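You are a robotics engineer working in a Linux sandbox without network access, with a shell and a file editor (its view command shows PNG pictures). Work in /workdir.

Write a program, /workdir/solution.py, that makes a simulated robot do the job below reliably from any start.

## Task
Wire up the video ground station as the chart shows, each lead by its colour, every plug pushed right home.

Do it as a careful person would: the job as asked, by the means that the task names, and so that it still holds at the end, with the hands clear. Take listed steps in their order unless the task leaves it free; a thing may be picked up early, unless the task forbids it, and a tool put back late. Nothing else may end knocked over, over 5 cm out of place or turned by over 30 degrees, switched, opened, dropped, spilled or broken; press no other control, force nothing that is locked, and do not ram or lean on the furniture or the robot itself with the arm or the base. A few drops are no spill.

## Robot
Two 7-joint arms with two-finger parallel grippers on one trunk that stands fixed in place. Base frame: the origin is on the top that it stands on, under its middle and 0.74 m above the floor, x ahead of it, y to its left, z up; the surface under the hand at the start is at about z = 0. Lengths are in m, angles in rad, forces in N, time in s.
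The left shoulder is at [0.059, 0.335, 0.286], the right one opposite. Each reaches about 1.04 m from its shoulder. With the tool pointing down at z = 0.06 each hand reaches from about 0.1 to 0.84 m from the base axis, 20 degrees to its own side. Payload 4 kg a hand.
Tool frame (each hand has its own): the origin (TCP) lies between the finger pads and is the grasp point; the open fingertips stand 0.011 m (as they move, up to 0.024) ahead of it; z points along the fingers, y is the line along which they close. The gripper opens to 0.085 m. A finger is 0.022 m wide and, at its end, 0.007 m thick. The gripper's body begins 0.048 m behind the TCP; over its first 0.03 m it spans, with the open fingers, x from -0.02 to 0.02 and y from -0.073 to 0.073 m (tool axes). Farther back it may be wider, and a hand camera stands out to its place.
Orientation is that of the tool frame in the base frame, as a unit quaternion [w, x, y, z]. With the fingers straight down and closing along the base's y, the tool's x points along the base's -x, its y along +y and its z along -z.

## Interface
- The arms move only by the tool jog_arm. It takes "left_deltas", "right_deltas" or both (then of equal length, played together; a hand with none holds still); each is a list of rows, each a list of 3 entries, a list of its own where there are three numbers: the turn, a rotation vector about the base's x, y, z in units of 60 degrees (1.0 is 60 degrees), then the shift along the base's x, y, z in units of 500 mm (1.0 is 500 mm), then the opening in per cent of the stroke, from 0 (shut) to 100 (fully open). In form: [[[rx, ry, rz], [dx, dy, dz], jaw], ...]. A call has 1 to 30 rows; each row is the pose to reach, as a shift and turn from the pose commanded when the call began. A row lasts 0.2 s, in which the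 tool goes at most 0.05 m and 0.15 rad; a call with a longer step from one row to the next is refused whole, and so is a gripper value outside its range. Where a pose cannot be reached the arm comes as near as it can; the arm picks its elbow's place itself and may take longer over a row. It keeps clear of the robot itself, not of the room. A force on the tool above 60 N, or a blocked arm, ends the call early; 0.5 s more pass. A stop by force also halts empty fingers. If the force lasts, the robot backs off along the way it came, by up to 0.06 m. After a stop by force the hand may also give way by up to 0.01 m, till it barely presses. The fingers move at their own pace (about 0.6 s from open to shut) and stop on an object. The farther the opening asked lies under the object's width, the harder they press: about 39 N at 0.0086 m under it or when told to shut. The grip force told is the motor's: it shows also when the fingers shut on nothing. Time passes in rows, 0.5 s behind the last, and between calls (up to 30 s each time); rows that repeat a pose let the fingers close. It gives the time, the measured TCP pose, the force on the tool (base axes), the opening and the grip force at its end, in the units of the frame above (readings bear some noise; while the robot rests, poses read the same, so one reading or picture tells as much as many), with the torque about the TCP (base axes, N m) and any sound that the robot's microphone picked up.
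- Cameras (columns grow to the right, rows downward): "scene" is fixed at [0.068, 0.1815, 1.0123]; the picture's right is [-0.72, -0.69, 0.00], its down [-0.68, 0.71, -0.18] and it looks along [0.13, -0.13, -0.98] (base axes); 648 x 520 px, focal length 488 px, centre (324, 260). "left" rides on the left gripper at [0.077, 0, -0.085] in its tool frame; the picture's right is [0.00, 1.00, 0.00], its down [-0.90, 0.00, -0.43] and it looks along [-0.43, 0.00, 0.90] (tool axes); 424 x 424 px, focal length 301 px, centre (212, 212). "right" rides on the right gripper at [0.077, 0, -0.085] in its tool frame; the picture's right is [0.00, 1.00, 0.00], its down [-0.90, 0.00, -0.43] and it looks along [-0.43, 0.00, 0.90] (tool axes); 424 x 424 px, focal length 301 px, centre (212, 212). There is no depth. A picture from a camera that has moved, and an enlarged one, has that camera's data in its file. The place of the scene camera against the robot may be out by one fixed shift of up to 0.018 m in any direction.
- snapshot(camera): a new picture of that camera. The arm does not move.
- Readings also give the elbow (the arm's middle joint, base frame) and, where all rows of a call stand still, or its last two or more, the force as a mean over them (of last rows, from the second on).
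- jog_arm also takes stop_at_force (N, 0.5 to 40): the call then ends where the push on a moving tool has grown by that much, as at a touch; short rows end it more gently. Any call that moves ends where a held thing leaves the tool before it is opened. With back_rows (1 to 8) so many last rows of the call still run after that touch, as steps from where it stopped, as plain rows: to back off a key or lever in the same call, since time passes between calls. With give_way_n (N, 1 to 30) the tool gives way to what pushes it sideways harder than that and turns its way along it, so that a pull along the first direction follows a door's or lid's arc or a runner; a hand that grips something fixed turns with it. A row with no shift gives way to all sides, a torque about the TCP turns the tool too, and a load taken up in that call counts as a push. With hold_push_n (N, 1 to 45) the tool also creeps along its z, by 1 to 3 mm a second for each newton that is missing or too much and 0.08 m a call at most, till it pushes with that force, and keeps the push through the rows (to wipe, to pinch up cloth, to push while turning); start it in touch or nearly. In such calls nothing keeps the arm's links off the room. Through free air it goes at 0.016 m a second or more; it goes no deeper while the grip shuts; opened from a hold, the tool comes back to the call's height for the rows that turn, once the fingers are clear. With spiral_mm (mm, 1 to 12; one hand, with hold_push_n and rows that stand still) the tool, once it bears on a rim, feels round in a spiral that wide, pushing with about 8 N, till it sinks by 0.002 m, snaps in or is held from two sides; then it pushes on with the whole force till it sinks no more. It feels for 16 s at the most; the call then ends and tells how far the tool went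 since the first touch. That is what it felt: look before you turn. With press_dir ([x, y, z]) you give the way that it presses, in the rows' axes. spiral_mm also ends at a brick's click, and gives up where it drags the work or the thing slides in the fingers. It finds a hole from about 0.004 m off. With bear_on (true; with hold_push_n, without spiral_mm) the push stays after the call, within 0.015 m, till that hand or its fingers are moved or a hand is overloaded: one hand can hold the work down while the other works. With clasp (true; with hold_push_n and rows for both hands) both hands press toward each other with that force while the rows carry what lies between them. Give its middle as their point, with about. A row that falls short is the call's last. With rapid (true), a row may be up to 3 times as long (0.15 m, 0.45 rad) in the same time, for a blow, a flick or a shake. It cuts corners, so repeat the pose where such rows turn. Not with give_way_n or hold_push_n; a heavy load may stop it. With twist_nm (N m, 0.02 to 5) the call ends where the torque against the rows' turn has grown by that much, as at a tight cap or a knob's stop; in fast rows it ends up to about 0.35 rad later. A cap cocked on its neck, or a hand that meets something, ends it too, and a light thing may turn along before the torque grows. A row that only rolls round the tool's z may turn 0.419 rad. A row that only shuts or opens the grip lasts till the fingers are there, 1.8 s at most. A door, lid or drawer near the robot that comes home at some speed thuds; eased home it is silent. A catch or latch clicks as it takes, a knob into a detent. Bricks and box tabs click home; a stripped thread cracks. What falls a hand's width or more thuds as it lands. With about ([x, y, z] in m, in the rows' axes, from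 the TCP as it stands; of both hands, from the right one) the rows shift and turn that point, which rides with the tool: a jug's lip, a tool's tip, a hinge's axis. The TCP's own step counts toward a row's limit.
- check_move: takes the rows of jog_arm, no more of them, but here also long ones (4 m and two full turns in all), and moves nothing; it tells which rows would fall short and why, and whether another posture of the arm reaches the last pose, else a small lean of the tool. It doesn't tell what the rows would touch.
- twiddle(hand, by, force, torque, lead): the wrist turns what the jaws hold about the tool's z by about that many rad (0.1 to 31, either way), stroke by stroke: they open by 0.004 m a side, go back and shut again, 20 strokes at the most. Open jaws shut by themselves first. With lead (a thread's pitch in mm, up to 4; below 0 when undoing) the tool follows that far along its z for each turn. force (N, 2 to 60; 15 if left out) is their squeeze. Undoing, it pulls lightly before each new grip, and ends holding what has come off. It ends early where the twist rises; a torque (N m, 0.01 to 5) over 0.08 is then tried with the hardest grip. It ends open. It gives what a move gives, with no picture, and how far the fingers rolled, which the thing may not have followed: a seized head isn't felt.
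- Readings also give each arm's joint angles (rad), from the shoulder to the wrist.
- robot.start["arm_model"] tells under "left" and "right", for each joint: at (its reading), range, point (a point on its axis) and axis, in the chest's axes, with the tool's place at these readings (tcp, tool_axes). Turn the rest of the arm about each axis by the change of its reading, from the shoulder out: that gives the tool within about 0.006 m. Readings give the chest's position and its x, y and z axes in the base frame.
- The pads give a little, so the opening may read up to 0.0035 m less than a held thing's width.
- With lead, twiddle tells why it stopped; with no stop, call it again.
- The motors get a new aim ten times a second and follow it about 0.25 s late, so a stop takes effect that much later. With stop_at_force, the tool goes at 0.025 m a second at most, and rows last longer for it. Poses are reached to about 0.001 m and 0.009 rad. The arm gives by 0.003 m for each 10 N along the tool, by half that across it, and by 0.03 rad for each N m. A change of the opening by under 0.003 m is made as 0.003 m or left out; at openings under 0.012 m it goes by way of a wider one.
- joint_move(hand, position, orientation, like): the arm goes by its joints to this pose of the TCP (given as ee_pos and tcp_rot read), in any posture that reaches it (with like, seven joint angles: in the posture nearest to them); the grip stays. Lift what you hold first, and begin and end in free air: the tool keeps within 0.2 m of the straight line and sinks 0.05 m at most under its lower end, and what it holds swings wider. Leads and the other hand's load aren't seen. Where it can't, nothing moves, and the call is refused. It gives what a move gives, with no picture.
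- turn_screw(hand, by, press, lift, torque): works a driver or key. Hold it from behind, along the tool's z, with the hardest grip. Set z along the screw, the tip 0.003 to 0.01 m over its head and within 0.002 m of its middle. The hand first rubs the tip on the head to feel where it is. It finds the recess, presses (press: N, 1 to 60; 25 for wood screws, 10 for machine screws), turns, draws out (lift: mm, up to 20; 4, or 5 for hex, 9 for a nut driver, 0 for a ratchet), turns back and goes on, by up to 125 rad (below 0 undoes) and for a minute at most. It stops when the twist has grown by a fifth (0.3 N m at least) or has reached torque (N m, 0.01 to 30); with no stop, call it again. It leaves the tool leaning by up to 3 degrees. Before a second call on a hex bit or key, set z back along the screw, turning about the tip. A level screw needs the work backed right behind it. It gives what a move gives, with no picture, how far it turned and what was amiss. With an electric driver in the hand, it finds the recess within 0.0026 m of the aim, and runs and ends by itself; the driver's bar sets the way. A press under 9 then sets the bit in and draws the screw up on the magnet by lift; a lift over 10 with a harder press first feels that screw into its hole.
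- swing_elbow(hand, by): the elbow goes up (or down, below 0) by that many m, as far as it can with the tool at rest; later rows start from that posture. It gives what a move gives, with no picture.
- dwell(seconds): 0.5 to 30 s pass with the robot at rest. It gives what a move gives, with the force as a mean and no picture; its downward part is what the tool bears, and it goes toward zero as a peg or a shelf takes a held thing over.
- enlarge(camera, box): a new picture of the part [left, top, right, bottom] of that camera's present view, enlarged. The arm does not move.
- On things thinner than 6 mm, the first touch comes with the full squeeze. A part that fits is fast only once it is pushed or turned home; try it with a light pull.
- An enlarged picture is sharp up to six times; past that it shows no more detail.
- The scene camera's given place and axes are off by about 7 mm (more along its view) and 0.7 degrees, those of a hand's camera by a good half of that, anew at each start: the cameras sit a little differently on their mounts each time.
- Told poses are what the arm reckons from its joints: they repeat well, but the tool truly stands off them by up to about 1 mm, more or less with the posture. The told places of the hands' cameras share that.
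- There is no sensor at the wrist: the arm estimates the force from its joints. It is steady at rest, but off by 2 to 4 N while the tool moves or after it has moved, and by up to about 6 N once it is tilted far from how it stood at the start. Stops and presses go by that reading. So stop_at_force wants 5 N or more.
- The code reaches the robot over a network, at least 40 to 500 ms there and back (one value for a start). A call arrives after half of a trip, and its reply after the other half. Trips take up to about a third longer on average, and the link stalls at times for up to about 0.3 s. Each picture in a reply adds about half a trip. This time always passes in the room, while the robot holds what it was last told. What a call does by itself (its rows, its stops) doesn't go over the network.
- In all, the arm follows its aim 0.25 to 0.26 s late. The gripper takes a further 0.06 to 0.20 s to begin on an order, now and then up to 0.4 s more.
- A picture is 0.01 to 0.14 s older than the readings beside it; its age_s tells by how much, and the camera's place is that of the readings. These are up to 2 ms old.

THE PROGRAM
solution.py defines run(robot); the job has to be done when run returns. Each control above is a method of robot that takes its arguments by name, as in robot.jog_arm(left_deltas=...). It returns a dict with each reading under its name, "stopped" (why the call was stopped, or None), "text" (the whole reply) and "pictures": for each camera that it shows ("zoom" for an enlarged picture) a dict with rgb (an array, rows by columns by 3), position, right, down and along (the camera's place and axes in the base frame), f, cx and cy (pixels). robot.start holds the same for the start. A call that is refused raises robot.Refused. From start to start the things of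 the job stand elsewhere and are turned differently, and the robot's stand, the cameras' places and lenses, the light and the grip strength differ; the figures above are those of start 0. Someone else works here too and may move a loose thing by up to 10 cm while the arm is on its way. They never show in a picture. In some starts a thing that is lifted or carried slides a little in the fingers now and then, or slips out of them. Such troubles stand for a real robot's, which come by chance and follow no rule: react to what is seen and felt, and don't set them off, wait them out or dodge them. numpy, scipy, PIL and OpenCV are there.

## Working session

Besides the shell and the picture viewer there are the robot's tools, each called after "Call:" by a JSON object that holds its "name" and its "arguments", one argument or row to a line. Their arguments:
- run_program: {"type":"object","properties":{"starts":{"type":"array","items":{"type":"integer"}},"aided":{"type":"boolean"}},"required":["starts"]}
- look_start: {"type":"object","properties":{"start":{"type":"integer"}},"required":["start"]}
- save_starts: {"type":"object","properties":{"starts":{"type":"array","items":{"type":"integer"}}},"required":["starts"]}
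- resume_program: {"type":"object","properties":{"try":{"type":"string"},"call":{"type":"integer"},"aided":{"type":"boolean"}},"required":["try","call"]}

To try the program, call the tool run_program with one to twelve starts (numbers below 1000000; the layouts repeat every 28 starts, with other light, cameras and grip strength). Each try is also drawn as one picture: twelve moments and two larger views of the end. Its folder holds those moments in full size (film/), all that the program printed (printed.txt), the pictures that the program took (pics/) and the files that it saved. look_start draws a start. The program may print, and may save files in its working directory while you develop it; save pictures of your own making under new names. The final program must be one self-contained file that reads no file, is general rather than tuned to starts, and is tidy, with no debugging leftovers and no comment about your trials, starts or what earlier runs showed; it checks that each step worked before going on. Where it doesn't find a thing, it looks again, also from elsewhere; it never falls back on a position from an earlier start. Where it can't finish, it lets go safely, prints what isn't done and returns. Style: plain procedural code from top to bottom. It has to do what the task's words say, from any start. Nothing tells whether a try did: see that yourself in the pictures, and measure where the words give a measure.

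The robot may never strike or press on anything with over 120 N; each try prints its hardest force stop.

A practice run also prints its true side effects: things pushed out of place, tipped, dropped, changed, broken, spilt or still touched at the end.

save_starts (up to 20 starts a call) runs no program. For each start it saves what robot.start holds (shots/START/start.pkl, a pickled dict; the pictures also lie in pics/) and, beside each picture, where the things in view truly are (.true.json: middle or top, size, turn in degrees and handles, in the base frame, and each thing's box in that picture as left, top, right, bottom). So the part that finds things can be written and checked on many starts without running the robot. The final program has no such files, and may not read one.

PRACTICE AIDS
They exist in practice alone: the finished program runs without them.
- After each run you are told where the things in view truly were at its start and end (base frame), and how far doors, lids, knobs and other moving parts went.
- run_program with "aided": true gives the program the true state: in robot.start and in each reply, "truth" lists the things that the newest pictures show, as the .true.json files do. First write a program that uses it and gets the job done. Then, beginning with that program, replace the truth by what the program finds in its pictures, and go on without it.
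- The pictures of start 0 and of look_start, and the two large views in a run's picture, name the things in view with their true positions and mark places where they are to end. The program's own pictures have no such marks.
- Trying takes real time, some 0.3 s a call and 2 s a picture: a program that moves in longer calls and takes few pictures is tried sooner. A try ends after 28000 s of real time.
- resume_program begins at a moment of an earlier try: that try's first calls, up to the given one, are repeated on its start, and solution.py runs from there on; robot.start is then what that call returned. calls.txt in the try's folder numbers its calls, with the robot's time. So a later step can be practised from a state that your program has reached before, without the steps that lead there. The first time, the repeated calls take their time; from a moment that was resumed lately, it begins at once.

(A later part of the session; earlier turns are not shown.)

```bash
cd /workdir && cat src/e_plug.py src/f_find.py
```

```text
# ---------------------------------------------------------------- plugs
# A plug is (centre of its body, axes), with x along the pin.

def plug_at(centre, yaw):
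    return np.array(centre, float), turn("z", yaw)


def heading(plug):
    """The plug's yaw, and its pitch with nose up above zero."""
    along = plug[1][:, 0]
    return np.arctan2(along[1], along[0]), np.arcsin(along[2])


def on_plug(plug, points):
    return plug[0] + np.asarray(points) @ plug[1].T


def hidden(job, view, points):
    """Whether the fingers, the station, the room or the robot's foot stand between the camera and each point."""
    right, down = np.moveaxis(project(view, points) - view["centre"], -1, 0) / view["f"]
    towards = view["position"] - points
    towards /= towards[..., 2:]
    blocked = [free_space(job, points + towards * rise) < (0.005 if rise == 0.04 else 0.001)
               for rise in (0, 0.007, 0.04, 0.075, 0.15, 0.19)]
    blocked.append(to_station(job["station"], points)[..., 0] > 0.09)
    return np.any(blocked, 0) | (down > 0.11) & (np.abs(right) < 0.1 + 0.75 * down)


def lead_maps(view):
    """For each lead, an image that is near 1 where it has that lead's colour and near 0 on the table."""
    logs = np.log(cv2.GaussianBlur(view["rgb"].astype(np.float32), (0, 0), 0.6) + 4) - np.log(view["table"] + 4).astype(np.float32)
    light = np.log(view["rgb"].max(2).astype(np.float32) + 4)
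    small = cv2.resize(view["rgb"].max(2), None, fx=0.25, fy=0.25, interpolation=cv2.INTER_AREA)
    window = 2 * int(view["f"] / 60) + 1
    light -= np.log(cv2.resize(cv2.medianBlur(small, window), light.shape[::-1]).astype(np.float32) + 4)
    tint = np.dstack([logs[..., 0] - logs[..., 1], logs[..., 1] - logs[..., 2], 0.7 * np.maximum(light, 0)])
    tints = np.array(list(LEAD_TINTS.values()), np.float32)
    lengths = np.linalg.norm(tints, axis=1)
    share = tint @ tints.T / lengths
    best = (share == share.max(2, keepdims=True)) & (share > 0.8 * np.linalg.norm(tint, axis=2, keepdims=True))
    maps = np.clip((share / lengths - 0.2) / 0.4, 0, 1) * best * (view["rgb"].max(2, keepdims=True) > 45)
    return {colour: np.ascontiguousarray(maps[..., k]) for k, colour in enumerate(LEAD_TINTS)}


def plug_kernel(yaw, pitch):
    """Weights that give 1 on a plug's outline from above and far less on a cable or a broad patch."""
    y, x = np.mgrid[-0.033:0.0331:pitch, -0.033:0.0331:pitch]
    along, across = x * np.cos(yaw) + y * np.sin(yaw), np.abs(y * np.cos(yaw) - x * np.sin(yaw))
    parts = (((np.abs(along) < 0.013) & (across < 0.0055), 0.8),
             ((np.abs(along + 0.021) < 0.005) & (across < 0.0025), 0.2),
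             ((np.abs(along + 0.004) < 0.02) & (np.abs(across - 0.013) < 0.003), -0.7),
             ((np.abs(along - 0.025) < 0.005) & (across < 0.006), -0.25),
             ((np.abs(along + 0.023) < 0.003) & (np.abs(across - 0.008) < 0.002), -0.1))
    return sum(part * weight / part.sum() for part, weight in parts).astype(np.float32)


def spot_plugs(job, view, colour, centre, half):
    """(score, plug) for whatever looks like a loose plug of this colour in a square of the table, best first."""
    pitch = 0.0015
    size = int(2 * half / pitch)
    points = grid(np.r_[centre[:2] - half, 0.007], np.array([pitch, 0, 0]), np.array([0, pitch, 0]), size, size)
    image = sample(view, lead_maps(view)[colour], points)
    image[image > 0] *= ~hidden(job, view, points[image > 0])
    yaws = np.linspace(-np.pi, np.pi, 32, endpoint=False)
    scores = np.array([cv2.filter2D(image, -1, plug_kernel(yaw, pitch), borderType=cv2.BORDER_CONSTANT) for yaw in yaws])
    best, found = scores.max(0), []
    while best.max() > 0.42 and len(found) < 6:
        row, column = np.unravel_index(best.argmax(), best.shape)
        plug = plug_at(np.r_[points[row, column, :2], 0.006], yaws[scores[:, row, column].argmax()])
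        found.append((best.max(), plug))
        best[np.linalg.norm((points - plug[0]) @ plug[1] / [0.028, 0.011, 1], axis=2) < 1] = 0
    return found


def plug_shape():
    """Points on the rounded body and on the cone behind it, in the plug's frame."""
    ball = np.array([p for p in itertools.product((0, 0.5, 1), repeat=3) if max(p) == 1])
    ball = 0.002 * ball / np.linalg.norm(ball, axis=1, keepdims=True)
    body = np.vstack([(ball + [0.012, 0.004, 0.004]) * signs for signs in itertools.product((-1, 1), repeat=3)])
    angles = np.linspace(0, 2 * np.pi, 24, endpoint=False)
    cone = np.vstack([np.column_stack([np.full(24, x), radius * np.cos(angles), radius * np.sin(angles)])
                      for x, radius in ((-0.014, CONE[0]), (-0.023, CONE[1]))])
    return body, cone


def outline(view, plug):
    """Points of the plug (in its frame) that lie on its outline in the view, and the outward directions there."""
    scale = view["f"] / np.linalg.norm(plug[0] - view["position"])
    hulls, points, normals = [], [], []
    for part in plug_shape():
        pixels = project(view, on_plug(plug, part)).astype(np.float32)
        order = cv2.convexHull(pixels, returnPoints=False)[:, 0]
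        order = np.r_[order, order[0]]
        hulls.append(pixels[order[:-1]])
        sides = np.diff(pixels[order], axis=0)
        run = np.r_[0, np.cumsum(np.linalg.norm(sides, axis=1))]
        places = np.arange(0, run[-1], 0.0008 * scale)
        side = sides[np.searchsorted(run, places, "right") - 1]
        points.append(np.column_stack([np.interp(places, run, values) for values in part[order].T]))
        normals.append(side[:, ::-1] * [1, -1] / np.linalg.norm(side, axis=1, keepdims=True))
    points, normals = np.vstack(points), np.vstack(normals)
    beyond = project(view, on_plug(plug, points)) + normals * 0.0008 * scale
    keep = np.all([[cv2.pointPolygonTest(hull, pixel, False) < 0 for pixel in beyond.tolist()] for hull in hulls], 0)
    for x, radius in ((-0.026, 0.0032), (0.018, 0.0036)):
        keep &= np.linalg.norm(beyond - project(view, on_plug(plug, [x, 0, 0])), axis=1) > radius * scale
    return points[keep], normals[keep], scale


def find_edges(view, image, plug, reach):
    """Along the outline's normals, where the image falls off most steeply, and how much to trust each place."""
    points, normals, scale = outline(view, plug)
    steps = np.arange(-reach, reach + 1e-6, 0.00005)
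    rays = project(view, on_plug(plug, points))[:, None] + normals[:, None] * steps[:, None] * scale
    pixels = (rays - 0.5).astype(np.float32)
    profiles = cv2.remap(image, pixels[..., 0], pixels[..., 1], cv2.INTER_LINEAR, borderMode=cv2.BORDER_REPLICATE)
    fall = -np.gradient(cv2.GaussianBlur(profiles, (0, 1), 3), axis=1)
    best = (fall * np.exp(-0.5 * (steps / reach) ** 2)).argmax(1)
    strength = fall[np.arange(len(best)), best]
    trust = np.clip(strength / (0.4 * np.percentile(strength, 75) + 1e-6), 0, 1) * (np.abs(steps[best]) < 0.9 * reach)
    return points, normals / scale, rays[np.arange(len(best)), best], trust


def fit_plug(views, colour, guess, spread, reach=0.004):
    """Fit the plug's outline to the views. The spread tells how far it may shift and turn (in its own axes)
    from the guess. Gives the plug and, for each view, the share of its outline that was found."""
    images = [(view["rgb"] / view["table"] @ LEAD_CONTRASTS[colour]).astype(np.float32) for view in views]
    spread = np.r_[spread, 0.0003, np.full(2 * len(views), 0.0002 if len(views) > 1 else 1e-6)]

    def placed(values):
        change = values * spread
        return on_plug(guess, change[:3]), guess[1] @ Rotation.from_rotvec(change[3:6]).as_matrix()

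    def misses(values):
        plug, swell, nudges = placed(values), values[6] * spread[6], (values * spread)[7:].reshape(-1, 2)
        return [((project(view, on_plug(plug, points) + view["axes"][:, :2] @ nudge) - pixels) * normals).sum(1) + swell
                for view, nudge, (points, normals, pixels, _) in zip(views, nudges, edges)]

    values = np.zeros(len(spread))
    for reach in (reach, 0.7 * reach, 0.002, 0.0012, 0.001):
        edges = [find_edges(view, image, placed(values), reach) for view, image in zip(views, images)]
        trust = np.concatenate([edge[3] for edge in edges])
        for _ in range(4):
            miss = np.concatenate(misses(values))
            slopes = np.column_stack([np.concatenate(misses(values + step)) - miss for step in 0.01 * np.eye(len(values))]) / 0.01
            weighted = slopes.T * trust / (1 + (miss / (0.2 * reach)) ** 2) / 0.0005 ** 2
            values = values - np.linalg.solve(weighted @ slopes + np.eye(len(values)), weighted @ miss + values)
    return placed(values), [np.mean((np.abs(miss) < 0.0004) & (edge[3] > 0.5)) for miss, edge in zip(misses(values), edges)]


# ---------------------------------------------------------------- finding plugs

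def overlook(job, x, y):
    """Bring a camera high above this place in front of the station. False if no hand gets there."""
    options = list(itertools.product((0.0, 0.4, -0.4), (0.0, -0.2), (0.0, 0.2, -0.2)))
    paths = [[aim(to_base(job["station"], [x, y, 0]), 0.39, 0.13, *angles)] for angles in options]
    return begin_path(job, paths, np.abs(options) @ [0.4, 1, 1]) is not None


def search(job, colour, wanted):
    """Look round until so many loose plugs of this colour are plainly seen. Gives (score, plug), the best first."""
    found = []
    for x, y in SURVEY_PLACES:
        if not overlook(job, x, y):
            continue
        view = look(job)
        if (x, y) == SURVEY_PLACES[0]:
            job["overview"] = view
        found = sorted(found + spot_plugs(job, view, colour, view["position"] + [0.06, 0, 0], 0.27), key=lambda entry: -entry[0])
        found = [(score, plug) for k, (score, plug) in enumerate(found)
                 if all(np.linalg.norm(plug[0] - other[0]) > 0.012 for _, other in found[:k])]
        dbg(job, 'search', colour, (x, y), [(round(s, 2), to_station(job['station'], p[0])[:2], round(heading(p)[0], 2)) for s, p in found[:4]])
        if sum(score > 0.8 for score, _ in found) >= wanted:
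            break
    return found


def measure(job, colour, rough):
    """Look at a plug closely from three sides. Gives it (None if it isn't made out) and the cables round it."""
    options = list(itertools.product((0.0, 0.4, -0.4), (0.0, -0.2, -0.4, 0.2), (0.0, 0.25, -0.25, 0.5, -0.5)))
    paths = [[moved(aim(rough[0], 0.33, 0.17, *angles), turn("z", angles[0]) @ offset)
              for offset in ([0.04, 0.09, 0], [-0.07, 0, 0], [0.04, -0.09, 0])] for angles in options]
    index = begin_path(job, paths, np.abs(options) @ [0.4, 1, 1])
    if index is None:
        return None, None
    views = [look_closely(job, rough[0], 0.05)]
    for pose in paths[index][1:]:
        travel(job, pose)
        views.append(look_closely(job, rough[0], 0.05))
    guesses = [plug for _, plug in spot_plugs(job, views[1], colour, rough[0], 0.05)[:2]] + [rough]
    best, best_share = None, 0.0
    for guess, flip, rise in itertools.product(guesses, (0, np.pi), (0, 0.008)):
        guess = plug_at(guess[0] + rise * UP, heading(guess)[0] + flip)
        plug, shares = fit_plug(views, colour, guess, [0.01, 0.01, 0.006, 0.15, 0.15, 0.3])
        share = np.mean(shares) - np.linalg.norm(plug[0] - rough[0]) * 3
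        if share > best_share:
            best, best_share = plug, share
    dbg(job, 'measure', colour, job['hand'], round(best_share, 2), best and (best[0], np.degrees(heading(best))), truth=best)
    return (best, stray_cables(views, colour, best)) if best_share > 0.6 else (None, None)


def stray_cables(views, colour, plug):
    """Points round the plug where all views agree that a lead is, the plug itself left out."""
    x, y, z = np.meshgrid(np.arange(-0.046, 0.046, 0.002), np.arange(-0.025, 0.026, 0.002), np.arange(0.001, 0.056, 0.002))
    points = plug[0] * [1, 1, 0] + np.stack([x, y, z], -1).reshape(len(x), -1, 3) @ turn("z", heading(plug)[0]).T
    covered, coloured = [], []
    for view in views:
        mask = np.zeros(view["rgb"].shape[:2], np.uint8)
        for part in plug_shape():
            cv2.fillConvexPoly(mask, cv2.convexHull(project(view, on_plug(plug, part)).astype(np.int32)), 1)
        covered.append(sample(view, cv2.dilate(mask, np.ones((9, 9), np.uint8)), points) > 0)
        coloured.append({name: sample(view, image, points) > 0.5 for name, image in lead_maps(view).items()})
    covered, below = np.array(covered), points[..., 2] < plug[0][2] + 0.005
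    taken = np.zeros(points.shape[:2], bool)
    for name in WIRING:
        seen = np.array([maps[name] for maps in coloured])
        if name == colour:
            taken |= (seen | covered).all(0) & (covered.sum(0) <= 1)
        else:
            taken |= (seen | covered & below).all(0) & seen.any(0)
    return points[taken]


def clutter(cables, pose):
    """How many of the points lie in the fingers' way to this pose, or between them."""
    local = (cables - pose[:3]) @ tool_axes(pose)
    return int(((np.abs(local[:, :2]) < [0.013, 0.0182]).all(1) & (local[:, 2] < FINGERTIP - 0.001)).sum())


def trace_cable(view, colour, plug):
    """Follow the cable from a plug's tail; gives (point, direction, length so far) along it."""
    image = cv2.GaussianBlur(lead_maps(view)[colour], (0, 0), 1.0)
    point, yaw = np.r_[on_plug(plug, [-0.022, 0, 0])[:2], 0.002], heading(plug)[0] + np.pi
    found, gap = [], 0
    for k in range(1, 45):
        yaws = yaw + np.linspace(-0.5, 0.5, 21)
        ways = np.column_stack([np.cos(yaws), np.sin(yaws), 0 * yaws])
        scores = sample(view, image, point + ways[:, None] * np.arange(0.003, 0.0125, 0.001)[:, None]).mean(1)
        best = (scores - 0.15 * np.abs(yaws - yaw)).argmax()
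        point, yaw = point + 0.005 * ways[best], yaws[best]
        gap = 0 if scores[best] > 0.25 else gap + 1
        if gap > 3:
            break
        if not gap:
            found.append((point, yaw, 0.022 + 0.005 * k))
    return found


def free_places(job, colour, wish):
    """Clear places on the table within the lead's length, the nearest to the wish first (station frame)."""
    places = grid(np.array([-0.24, -0.28, 0.002]), np.array([0.003, 0, 0]), np.array([0, 0.003, 0]), 68, 195)
    view = job["overview"]
    taken = sample(view, np.max(list(lead_maps(view).values()), 0), to_base(job["station"], places), 1) > 0.4
    room = 0.003 * cv2.distanceTransform((~taken).astype(np.uint8), cv2.DIST_L2, 3)
    merit = np.minimum(room, 0.033) - 0.08 * np.linalg.norm((places - wish)[..., :2], axis=2)
    merit[(np.abs(places[..., 0] + 0.14) > 0.06) | (np.abs(places[..., 1] - 0.02) > 0.24)] = -1
    span = np.ptp(SOCKETS[list(WIRING[colour]), 1])
    for index in job["seated"].keys() & WIRING[colour]:
        merit[np.linalg.norm(places - SOCKETS[index], axis=2) > max(0.23, span + 0.1)] = -1
    found = []
    while merit.max() > -1 and len(found) < 10:
        found.append(places[np.unravel_index(merit.argmax(), merit.shape)] * [1, 1, 0])
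        merit[np.linalg.norm(places - found[-1], axis=2) < 0.03] = -1
    return found


def check_sockets(job):
    """Look closely at each plug that was put in and forget those that have come out.
    Gives (socket, plug) for those that stand proud or askew."""
    faults = []
    for group in ((0, 1, 2), (3, 4, 5, 6), (7, 8, 9)):
        filled = [index for index in group if index in job["seated"]]
        y = SOCKETS[list(group), 1].mean()
        if filled and not any(overlook(job, -0.1, y * share) for share in (1.0, 0.7, 0.3)):
            raise Trouble("no hand gets a view of the sockets")
        for index in filled:
            home = plug_at(to_base(job["station"], SOCKETS[index] - [0.014, 0, 0]), job["station"][3])
            view = look_closely(job, home[0], 0.035)
            plug, (share,) = max((fit_plug([view], job["seated"][index], (on_plug(home, [out, 0, 0]), home[1]),
                                           [0.004, 0.002, 0.0003, 0.3, 0.02, 0.15]) for out in (0.0, -0.006)),
                                 key=lambda fit: fit[1][0])
            out, skew = (home[0] - plug[0]) @ home[1][:, 0], wrap(heading(plug)[0] - job["station"][3])
            dbg(job, 'check', index, round(share, 2), round(1000 * out, 1), round(np.degrees(skew), 1), truth=plug)
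            if share < 0.5:
                del job["seated"][index]
            elif out > 0.003 or abs(skew) > 0.1:
                faults.append((index, plug))
    job["doubt"] = False
    return faults
```

```bash
cd /workdir && cat src/g_act.py src/z_dev.py; cat build.sh sh.sh vw.py jl.py calls.py
```

```text
# ---------------------------------------------------------------- poses and paths
# A hold is (the plug's centre in the tool frame, the tool's tilt against the plug).

def pinch_pose(point, yaw, tilt, clearance):
    """The pose with the fingertips at the point, but their lowest corner no nearer to the table than the clearance."""
    angles = np.array([yaw, tilt, 0.0])
    tip = np.r_[point[:2], max(point[2], clearance + 0.011 * abs(np.sin(tilt)))]
    return np.r_[tip - FINGERTIP * tool_axes(np.r_[0, 0, 0, angles])[:, 2], angles]


def grip_pose(plug, tilt, along, rise, flip=0.0):
    """The pose that takes the plug by its sides, with the fingertips so far along it and above its underside."""
    yaw, pitch = heading(plug)
    tip = on_plug(plug, [along, 0, 0]) + (rise - 0.006 + 0.011 * abs(np.sin(tilt))) * UP
    return pinch_pose(tip, yaw + flip, tilt + pitch * np.cos(flip), 0.0012)


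def hold_of(plug, pose):
    return (plug[0] - pose[:3]) @ tool_axes(pose), pose[4] - heading(plug)[1]


def held_plug(hold, pose):
    axes = tool_axes(pose)
    return pose[:3] + axes @ hold[0], axes @ turn("y", hold[1] - np.pi)


def holding(job, hold, centre, roll, yaw=0.0):
    """The pose that holds the plug level, with its centre and yaw given in the station frame."""
    angles = np.array([job["station"][3] + yaw, hold[1], roll])
    return np.r_[to_base(job["station"], centre) - tool_axes(np.r_[0, 0, 0, angles]) @ hold[0], angles]


def backed(pose, distance):
    return moved(pose, -distance * tool_axes(pose)[:, 2])


def raised(job, pose, inward):
    """A pose from which the arm can swing: above this one, and by the share 'inward' nearer to the table's middle."""
    place = to_station(job["station"], pose[:3])
    place = place + inward * ([-0.13, 0.03, 0.0] - place) * [1, 0.4, 0]
    return np.r_[to_base(job["station"], np.r_[place[:2], 0.15]), pose[3:]]


def plugging_paths(job, plug, cables, index):
    """Ways from above the plug, by a grip and the lane in front of the station, into the socket and away.
    Gives the paths, their costs and their grips."""
    paths, costs, grips = [], [], []
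    x, y, _ = to_station(job["station"], plug[0])
    socket, yaw = SOCKETS[index], wrap(heading(plug)[0] - job["station"][3])
    for tilt in (0.2, 0.42, 0.08, 0.58):
        options = [(tilt, -0.004, 0.0012), (tilt, -0.008, 0.0012), (tilt, -0.004, 0.0042)][:3 if tilt < 0.5 else 2]
        crowds = np.array([clutter(cables, grip_pose(plug, *option)) for option in options])
        grip_costs = np.where(crowds > 22, np.inf, 0.04 * crowds + [0, 0.35, 0.45][:len(options)])
        dbg(job, 'clutter', tilt, crowds) if crowds.any() else None
        if np.isinf(grip_costs).all():
            continue
        option = options[grip_costs.argmin()]
        grip = grip_pose(plug, *option)
        hold = hold_of(plug, grip)
        for spin, roll, (lane, inward) in itertools.product({yaw, yaw - 2 * np.pi * np.sign(yaw) * (abs(yaw) > 1.8)},
                                                            (0.0, 0.25, -0.25, 0.5, -0.5), ((-0.13, 0.2), (-0.08, 0.9))):
            grip = np.r_[grip[:3], job["station"][3] + spin, grip[4:]]
            via = holding(job, hold, [np.clip(x, -0.16, lane), y + 0.35 * (socket[1] - y), 0.075], 0.4 * roll, 0.6 * spin)
            front = holding(job, hold, [lane, socket[1], 0.075], roll)
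            near, home = (holding(job, hold, socket + [depth, 0, 0], roll) for depth in (-0.044, -0.014))
            hover, away = backed(grip, 0.05), backed(home, 0.04)
            paths.append([raised(job, hover, inward), hover, grip, hover, via, front, near, home, away, raised(job, away, 0.8)])
            costs.append(grip_costs.min() + abs(tilt - 0.2) + 0.1 * abs(spin) + 0.8 * abs(roll) + 2 * lane)
            grips.append(option)
    return paths, costs, grips


def handy_place(job, colour, plug, index):
    """A clear place near the plug from which a hand could take it to the socket."""
    places = free_places(job, colour, to_station(job["station"], on_plug(plug, [-0.04, 0, 0])))
    for place in places:
        laid = plug_at(to_base(job["station"], place + [-0.01, 0, 0.006]), job["station"][3])
        if np.linalg.norm(laid[0] - plug[0]) > 0.03 and plan(job, *plugging_paths(job, laid, np.zeros((0, 3)), index)[:2]):
            return place
    return np.array([-0.11, 0.5 * SOCKETS[index, 1], 0.0])


# ---------------------------------------------------------------- handling plugs

def close_on(job, grip):
    """Go down to the grip and shut the fingers."""
    settle(job, backed(grip, 0.022))
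    move(job, grip, step=0.008, stop_at_force=15)
    dbg(job, 'down', 1000 * (measured(job) - grip), reading(job, 'wrist_force'))
    if np.linalg.norm(measured(job)[:3] - grip[:3]) > 0.0045:
        raise Trouble("the fingers met something on the way down")
    move(job, job["pose"], jaw=SHUT)
    dbg(job, 'shut', reading(job, 'width'), 1000 * (measured(job) - grip), reading(job, 'wrist_force'))


def take(job, colour, plug, option, path):
    """From above, look at the plug once more and close the fingers on it. Gives the hold."""
    job["retreat"] = [path[1], path[0]]
    travel(job, path[1])
    seen, (share,) = fit_plug([look_closely(job, plug[0], 0.035)], colour, plug, [0.005, 0.005, 0.0002, 0.03, 0.003, 0.1])
    dbg(job, 'hover', round(share, 2), 1000 * (seen[0] - plug[0]) @ plug[1], np.degrees(np.subtract(heading(seen), heading(plug))), truth=seen)
    if share < 0.5:
        raise Trouble("the plug is no longer where it was")
    grip = grip_pose(seen, *option)
    grip[3] = path[2][3] + wrap(grip[3] - path[2][3])
    close_on(job, grip)
    if not 0.0100 < reading(job, "width") < 0.0132:
        raise Trouble("the fingers did not close on the plug alone")
    job["retreat"] = []
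    centre, tilt = hold_of(seen, measured(job))
    return centre * [1, 0, 1], tilt


def carry(job, *poses):
    travel(job, *poses, step=0.02)


def line_up(job, colour, hold, index):
    """Look at the held plug and the socket together. Gives the hold and the socket's place as they are seen."""
    pose = measured(job)
    plug = held_plug(hold, pose)
    view = look_closely(job, on_plug(plug, [0.012, 0, 0]), 0.04)
    fits = [fit_plug([view], colour, (on_plug(plug, [0, 0, rise]), plug[1]), [0.003, 0.001, 0.001, 0.02, 0.15, 0.01], 0.003)
            for rise in (0.0, 0.005, -0.005)]
    seen, (share,) = max(fits, key=lambda fit: fit[1][0] - 10 * np.linalg.norm(fit[0][0] - plug[0]))
    sight = (plug[0] - view["position"]) / np.linalg.norm(plug[0] - view["position"])
    shift = seen[0] - plug[0]
    shift -= sight * (shift @ sight)
    nod = np.arcsin(seen[1][:, 0] @ plug[1][:, 2])
    if share > 0.55:
        hold = hold[0] + shift @ tool_axes(pose), hold[1] - 0.75 * nod * (abs(nod) > 0.06)
    pixel, score = socket_match(view, job["station"], index, 0.005)
    ray = view["axes"] @ np.r_[(pixel - view["centre"]) / view["f"], 1] @ turn("z", job["station"][3])
    eye = to_station(job["station"], view["position"])
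    offset = (eye - ray * eye[0] / ray[0] - SOCKETS[index]) @ turn("x", pose[5]) * (score > 0.55)
    dbg(job, 'line_up', round(share, 2), 1000 * shift @ plug[1], round(np.degrees(nod), 1), round(score, 2), 1000 * offset[1:], truth=plug)
    return hold, SOCKETS[index] + turn("x", pose[5]) @ (offset * [0, 1, 0.5])


def push(job, hold, end):
    """Push the held plug firmly toward the pose. Gives the gap that is left between its body and the socket."""
    reply = move(job, end, step=0.002, stop_at_force=30)
    gap = -to_station(job["station"], on_plug(held_plug(hold, measured(job)), [0.014, 0, 0]))[0]
    dbg(job, 'push', round(1000 * gap, 1), reply.get('heard'), reading(job, 'wrist_force'), reading(job, 'width'))
    return 0.0 if "snap" in str(reply.get("heard")) else gap


def push_home(job, hold, index, socket, roll):
    """Push the plug in: higher or lower where its pin misses the hole, at another slant where it jams."""
    pin = 0.014 if index in VIDEO_SOCKETS else 0.009
    lifts, nods = [0.0, 0.0025, -0.0025], [0.008, 0.048, -0.032, 0.088]
    while lifts and nods:
        centre = socket + turn("x", roll) @ [-0.014 - pin, 0, lifts[0] - (0.014 + pin) * nods[0]]
        start, end = (holding(job, (hold[0], hold[1] + nods[0]), centre + [depth, 0, 0], roll) for depth in (-0.005, pin + 0.016))
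        settle(job, start)
        gap = push(job, hold, end)
        if gap < 0.002:
            return
        (lifts if gap > pin - 0.003 else nods).pop(0)
        travel(job, start, step=0.004)
    raise Trouble("the plug did not go in")


def let_go(job, path):
    """Take the push off a seated plug, open the fingers and draw them back."""
    pose = measured(job)
    move(job, moved(pose, turn("z", job["station"][3]) @ [0.001, 0, 0]), step=0.006)
    dbg(job, 'eased', 1000 * (measured(job) - pose), reading(job, 'wrist_force'))
    move(job, job["pose"], jaw=OPEN)
    dbg(job, 'opened', 1000 * (measured(job) - pose), reading(job, 'wrist_force'))
    travel(job, backed(pose, 0.04), step=0.015)
    travel(job, path[-1])


def plug_in(job, colour, plug, cables, index):
    """Take the plug to the socket and push it home. False if no hand can do that from where the plug lies."""
    paths, costs, grips = plugging_paths(job, plug, cables, index)
    choice = begin_path(job, paths, costs)
    dbg(job, 'plug_in', colour, index, len(paths), choice is not None and (job['hand'], grips[choice], paths[choice][2][3], paths[choice][7][5]))
    if choice is None:
        return False
    path, roll = paths[choice], paths[choice][-1][5]
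    hold = take(job, colour, plug, grips[choice], path)
    carry(job, *path[3:6], holding(job, hold, SOCKETS[index] + [-0.044, 0, 0], roll))
    hold, socket = line_up(job, colour, hold, index)
    push_home(job, hold, index, socket, roll)
    job["seated"][index] = colour
    let_go(job, path)
    return True


def press_again(job, index, plug):
    """Grip a plug that stands proud or askew in its socket, and push it home."""
    colour = job["seated"].pop(index)
    flat = plug_at([0, 0, 0.006], 0.0)
    centre = SOCKETS[index] + [min(to_station(job["station"], plug[0])[0], -0.014), 0, 0]
    holds, paths, costs = [], [], []
    for tilt, roll in itertools.product((0.2, 0.42), (0.0, 0.25, -0.25, 0.5, -0.5)):
        holds.append(hold_of(flat, grip_pose(flat, tilt, -0.004, 0.0012)))
        grip = holding(job, holds[-1], centre, roll)
        top = raised(job, backed(grip, 0.04), 0.8)
        paths.append([top, backed(grip, 0.04), grip, backed(grip, 0.04), top])
        costs.append(tilt + abs(roll) + 3 * abs(np.sin(roll) - plug[1][2, 1]))
    choice = begin_path(job, paths, costs)
    job["seated"][index], job["doubt"] = colour, True
    if choice is not None:
        path = paths[choice]
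        job["retreat"] = path[3:]
        travel(job, path[1])
        close_on(job, path[2])
        push(job, holds[choice], holding(job, holds[choice], SOCKETS[index] + [0.002, 0, 0], path[2][5]))
        let_go(job, path)
        job["retreat"] = []


def set_down(job, path):
    """Follow a path that ends: over the place, down, back up, away. The fingers open when they are down."""
    carry(job, *path[:-3])
    move(job, path[-3], step=0.01, stop_at_force=12)
    move(job, job["pose"], jaw=OPEN)
    travel(job, path[-2], step=0.015)
    travel(job, path[-1])


def shift_plug(job, colour, plug, cables, place):
    """Pick the plug up either way round and lay it down at the place. False if no hand can get at it."""
    grips, paths, costs = [], [], []
    yaw = wrap(heading(plug)[0] - job["station"][3])
    for option in itertools.product((0.0, 0.3, -0.3, 0.6), (0.0, 0.01, -0.01), (0.0012,), (0.0, np.pi)):
        grip = grip_pose(plug, *option)
        crowd = clutter(cables, grip)
        if crowd > 12:
            continue
        grip[3] = wrap(grip[3])
        centre = (plug[0] - grip[:3]) @ tool_axes(grip)
        for share, inward in itertools.product((1.0, 0.5), (0.2, 0.9)):
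            angles = np.array([grip[3] - share * yaw, option[0], 0.0])
            down = np.r_[to_base(job["station"], place + 0.007 * UP) - tool_axes(np.r_[0, 0, 0, angles]) @ centre, angles]
            hover, over = backed(grip, 0.06), backed(down, 0.06)
            paths.append([raised(job, hover, inward), hover, grip, hover, over, down, over, raised(job, over, 0.2)])
            costs.append(0.04 * crowd + 0.5 * abs(option[0]) + 30 * abs(option[1]) + 0.4 * abs(yaw) * (1 - share))
            grips.append(option)
    choice = begin_path(job, paths, costs)
    dbg(job, 'shift', colour, place, len(paths), choice is not None and (job['hand'], grips[choice]))
    if choice is None:
        return False
    take(job, colour, plug, grips[choice], paths[choice])
    set_down(job, paths[choice][3:])
    return True


def drag_plug(job, colour, plug, place):
    """Pull the plug to the place by a free stretch of its cable. False if no hand can get at one."""
    x, y, _ = to_station(job["station"], on_plug(plug, [-0.04, 0, 0]))
    if not any(overlook(job, min(x, -0.06), y * share) for share in (1.0, 0.8, 0.5)):
        return False
    view = look(job)
    track = trace_cable(view, colour, plug)
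    taken = (np.max(list(lead_maps(view).values()), 0) > 0.4).astype(np.uint8)
    if len(track) > 1:
        cv2.polylines(taken, [project(view, [point for point, _, _ in track]).astype(np.int32)], False, 0, 6)
    room = np.stack(np.meshgrid(np.arange(-0.013, 0.014, 0.002), np.arange(-0.018, 0.019, 0.002),
                                FINGERTIP - np.array([0.002, 0.012, 0.025, 0.04])), -1).reshape(1, -1, 3)
    target = to_base(job["station"], place)
    way = (target - plug[0]) * [1, 1, 0] / np.linalg.norm((target - plug[0])[:2])
    paths, costs = [], []
    for (point, yaw, length), flip, tilt in itertools.product(track[1:-2:2][:14], (0.0, np.pi), (0.0, 0.35, -0.35)):
        grip = pinch_pose(point * [1, 1, 0], wrap(yaw + flip), tilt, 0.0003)
        crowd = sample(view, taken, grip[:3] + room @ tool_axes(grip).T).mean()
        spin = np.clip(wrap(np.arctan2(way[1], way[0]) - yaw), -0.8, 0.8)
        for share in (1.0, 0.4) if crowd < 0.08 else ():
            down = pinch_pose(target + way * length * share, grip[3] + spin * share, tilt, 0.006)
            hover, over = backed(grip, 0.05), backed(down, 0.045)
            paths.append([raised(job, hover, 0.6), hover, grip, hover, over, down, over, raised(job, over, 0.2)])
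            costs.append(40 * crowd + 6 * length + abs(tilt) - 0.5 * share)
    choice = begin_path(job, paths, costs)
    dbg(job, 'drag', colour, place, len(paths), choice is not None and (job['hand'], paths[choice][2], costs[choice]))
    if choice is None:
        return False
    path = paths[choice]
    job["retreat"] = [path[1], path[0]]
    travel(job, path[1])
    close_on(job, path[2])
    if reading(job, "width") > 0.0045:
        raise Trouble("the fingers did not close on the one cable alone")
    job["retreat"] = []
    set_down(job, path[3:])
    return True


def recover(job, colour):
    """After a mishap, lay down whatever is carried and bring the hand up to where it can swing."""
    pose = job["pose"] = measured(job)
    if job["jaw"] == SHUT and not job["retreat"] and reading(job, "width") > 0.001:
        x, y, _ = to_station(job["station"], pose[:3])
        here = np.array([min(x, -0.08), y, 0.0])
        clear = np.r_[to_base(job["station"], here + max(pose[2], 0.06) * UP), pose[3:]]
        paths = []
        for place in [place for place in free_places(job, colour, here) if np.linalg.norm(place - here) < 0.12] + [here]:
            down = pinch_pose(to_base(job["station"], place), pose[3], pose[4], 0.003)
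            over = backed(down, 0.06)
            paths.append([pose, clear, over, down, over, raised(job, over, 0.2)])
        joints = np.tile(job["joints"][job["hand"]], (len(paths), 1))
        strains = np.r_[path_strain(job, job["hand"], joints, np.array(paths))[:-1], 0]
        try:
            set_down(job, paths[np.argmax(strains < 1)][1:])
        except Trouble:
            pass
    if job["jaw"] == SHUT:
        move(job, job["pose"], jaw=OPEN)
    if job["pose"][2] < 0.14:
        hover = backed(job["pose"], 0.04)
        move(job, *(job["retreat"] or [hover, raised(job, hover, 0.6)]), step=0.02)
    job["retreat"] = []


# ---------------------------------------------------------------- the job

def empty_sockets(job, colour):
    return [index for index in WIRING[colour] if index not in job["seated"]]


def work_on(job, colour):
    """Plug in one end of this lead, or else bring an end to where it can be taken."""
    sockets = empty_sockets(job, colour)
    found = search(job, colour, len(sockets))
    if len(sockets) == 2 and len(found) > 1 and found[1][0] > 0.8:
        # The plug that is nearer to the sockets goes first, into the farther one.
        places = [to_station(job["station"], plug[0])[1] for _, plug in found[:2]]
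        leftward = SOCKETS[sockets, 1].mean() > np.mean(places)
        found = [found[k] for k in np.argsort(places)[::-1 if leftward else 1]]
        sockets = sockets if leftward else sockets[::-1]
    ends = []
    for _, rough in found[:4]:
        plug, cables = measure(job, colour, rough)
        if plug and all(np.linalg.norm(plug[0] - other[0]) > 0.01 for other, _, _ in ends):
            ends.append((plug, cables, sockets[len(ends)]))
            if plug_in(job, colour, *ends[-1]):
                return
        if len(ends) == len(sockets):
            break
    places = [handy_place(job, colour, plug, index) for plug, _, index in ends]
    if any(shift_plug(job, colour, plug, cables, place) for (plug, cables, _), place in zip(ends, places)):
        return
    if any(drag_plug(job, colour, plug, place) for (plug, _, _), place in zip(ends, places)):
        return
    if not ends and any(drag_plug(job, colour, plug, handy_place(job, colour, plug, sockets[0])) for _, plug in found[:1]):
        return
    raise Trouble("no hand can get at the " + colour + " lead")


def run(robot):
    job = new_job(robot)
    set_up(job)
    tries = dict.fromkeys(WIRING, 0)
    for _ in range(45):
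        waiting = [colour for colour in WIRING if empty_sockets(job, colour)]
        colour = min(waiting or WIRING, key=lambda colour: tries[colour] // 6)
        try:
            if job["doubt"] or not waiting:
                faults = check_sockets(job)
                for index, plug in faults:
                    press_again(job, index, plug)
                if not faults and len(job["seated"]) == len(SOCKETS):
                    break
            else:
                tries[colour] += 1
                work_on(job, colour)
        except (Trouble, robot.Refused) as trouble:
            dbg(job, 'TROUBLE', colour, trouble)
            recover(job, colour)
    park(job)
    for colour in WIRING:
        for index in empty_sockets(job, colour):
            print("Not done: the", colour, "lead is not in the socket", SOCKET_NAMES[index])


import pickle as _pk, time as _tm
np.set_printoptions(precision=3, suppress=True, linewidth=250, legacy='1.25')
_out = []
class _Log:
    def __init__(s, r):
        s.r, s.start, s.Refused, s.n, s.log, s.truth = r, r.start, r.Refused, 0, [], []
        s.keep('start', {}, r.start)
    def keep(s, name, kw, rep):
        rep = dict(rep)
        if rep.get('pictures'):
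            s.truth = rep.get('truth') or []
            rep['pictures'] = {k: {a: (cv2.imencode('.png', b, [16, 1])[1] if a == 'rgb' else b) for a, b in p.items()} for k, p in rep['pictures'].items()}
        s.log.append((name, kw, rep))
    def __getattr__(s, name):
        def call(**kw):
            s.n += 1
            try: rep = getattr(s.r, name)(**kw)
            except s.r.Refused as e:
                s.log.append((name, kw, {'refused': str(e)})); _out.append('   REFUSED %d %s %s' % (s.n, name, e)); raise
            s.keep(name, kw, rep)
            if rep.get('heard') and 'snap' not in str(rep.get('heard')) or rep.get('stopped') and 'stop_at_force' not in kw:
                _out.append('   # %d %s %s | %s' % (s.n, name, rep.get('heard'), (rep.get('stopped') or '')[:110]))
            return rep
        return call
_run = run
_jobs = []
def dbg(job, *a, truth=None):
    s = '[%d] ' % job['robot'].n + ' '.join(str(x) for x in a).replace('array', '')
    T = [t for t in job['robot'].truth if 'plug' in t['name']]
    if truth is not None and T:
        t = min(T, key=lambda t: np.linalg.norm(truth[0] - t['centre']))
        e = 1000 * ((truth[0] - t['centre']) @ truth[1] + [0.0025 * ('video' in t['name']), 0, 0])
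        s += ' ERR %s yaw %.1f pitch %.1f (tilt %s)' % (e.round(1), np.degrees(wrap(heading(truth)[0] - np.radians(t.get('yaw', 0) + 90))), np.degrees(heading(truth)[1]), t.get('tilt'))
    _out.append(s)
    _jobs.append((job['robot'].n, a[0], {k: (dict(v) if isinstance(v, dict) else v) for k, v in job.items() if k in ('hand', 'seated', 'station', 'stations', 'mounts', 'pose', 'joints', 'hold')}, {h: c['table'] for h, c in job['cameras'].items()}, truth))
def run(robot):
    L = _Log(robot); t = _tm.time()
    try: _run(L)
    finally:
        print('real time', round(_tm.time() - t), 'calls', L.n, 'troubles', sum('TROUBLE' in s for s in _out))
        _pk.dump(L.log, open('log.pkl', 'wb')); _pk.dump(_jobs, open('jobs.pkl', 'wb')); open('dbg.txt', 'w').write('\n'.join(_out) + '\n')
cd /workdir/src; cat a_head.py b_plan.py c_move.py d_cam.py e_plug.py f_find.py g_act.py z_dev.py > ../solution.py; python -m pyflakes ../solution.py 2>/dev/null || python -m py_compile ../solution.py
grep -v -e clutter -e '] down' -e eased -e opened -e '] hover' -e '] shut 0.012 ' -e 'fell short' runs/$1/dbg.txt | sed -E 's/\(([0-9.]+), \(\[ *([^]]*)\]\), ([-0-9.]+)\)/\1@\2/g; s/  +/ /g; s/([0-9]\.[0-9]{3})[0-9]+/\1/g' | awk '/search/{print substr($0,1,100);next}{print substr($0,1,170)}'
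import sys,pickle,cv2,numpy as np
from mont import mont
def pics(run,ns):
    L=pickle.load(open(f'/workdir/runs/{run}/log.pkl','rb')); out=[]
    for n in ns:
        k=n
        while not L[k][2].get('pictures'): k-=1
        im=cv2.imdecode(list(L[k][2]['pictures'].values())[0]['rgb'],1)[::-1,::-1,::-1].copy()
        cv2.putText(im,f'{run[4:]}:{k}',(4,18),0,0.6,(255,255,255),1); out.append(im)
    return out
if __name__=='__main__':
    ims=[]
    for a in sys.argv[3:]:
        run,ns=a.split(':'); ims+=pics(run,[int(x) for x in ns.split(',')])
    mont(ims,'/workdir/v/a.png',int(sys.argv[1]),float(sys.argv[2]))
from sim0 import *
from mont import *
import glob,sim0
def load(run):
    L=pickle.load(open(f'/workdir/runs/{run}/log.pkl','rb')); J=pickle.load(open(f'/workdir/runs/{run}/jobs.pkl','rb'))
    T=open(f'/workdir/runs/{run}/dbg.txt').read().split('\n'); T=[t for t in T if t.startswith('[')]
    return L,[j+(t,) for j,t in zip(J,T)]
def view_at(L,n,j,tables,back=0):
    while not L[n][2].get('pictures') or back>0:
        back-=bool(L[n][2].get('pictures')); n-=1
    p=dict(list(L[n][2]['pictures'].values())[0]); p['rgb']=cv2.imdecode(p['rgb'],1)
    return dict(remount(p,j['mounts'][j['hand']]),table=tables[j['hand']],truth=L[n][2].get('truth'))
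def tplug(t):
    a=turn('z',np.radians(t['yaw']+90))@turn('y',-np.radians(t['tilt']-90)); p=(np.array(t['centre']),a)
    return on_plug(p,[-0.0025*('video' in t['name']),0,0]),a
def nearest(v,p):
    t=min([t for t in v['truth'] if 'plug' in t['name']],key=lambda t:np.linalg.norm(p[0]-t['centre'])); return t
def draw(v,plug,im=None,c=(255,0,0)):
    im=v['rgb'][:,:,::-1].copy() if im is None else im; P,N,s=outline(v,plug)
    for u in project(v,on_plug(plug,P)): cv2.circle(im,tuple((u*16-8).astype(int)),12,c,-1,cv2.LINE_AA,4)
    return im
def allruns(pat): return [d.split('/')[-1] for d in sorted(glob.glob('/workdir/runs/'+pat))]
import sys,pickle,numpy as np
L=pickle.load(open(f'/workdir/runs/{sys.argv[1]}/log.pkl','rb')); h=sys.argv[2]
for i in range(int(sys.argv[3]),int(sys.argv[4])+1):
    n,kw,r=L[i]; d=kw.get(h+'_deltas')
    if h+'_ee_pos' not in r: print(i,n); continue
    print(i,n[:5],d and (len(d),np.round(np.array(d[-1][1])*500).tolist(),d[-1][2]),r[h+'_ee_pos'],r[h+'_wrist_force'],r[h+'_width'],np.round(r[h+'_joint angles'],2).tolist(),r.get('heard') or '',(r['stopped'] or '')[:60])
```

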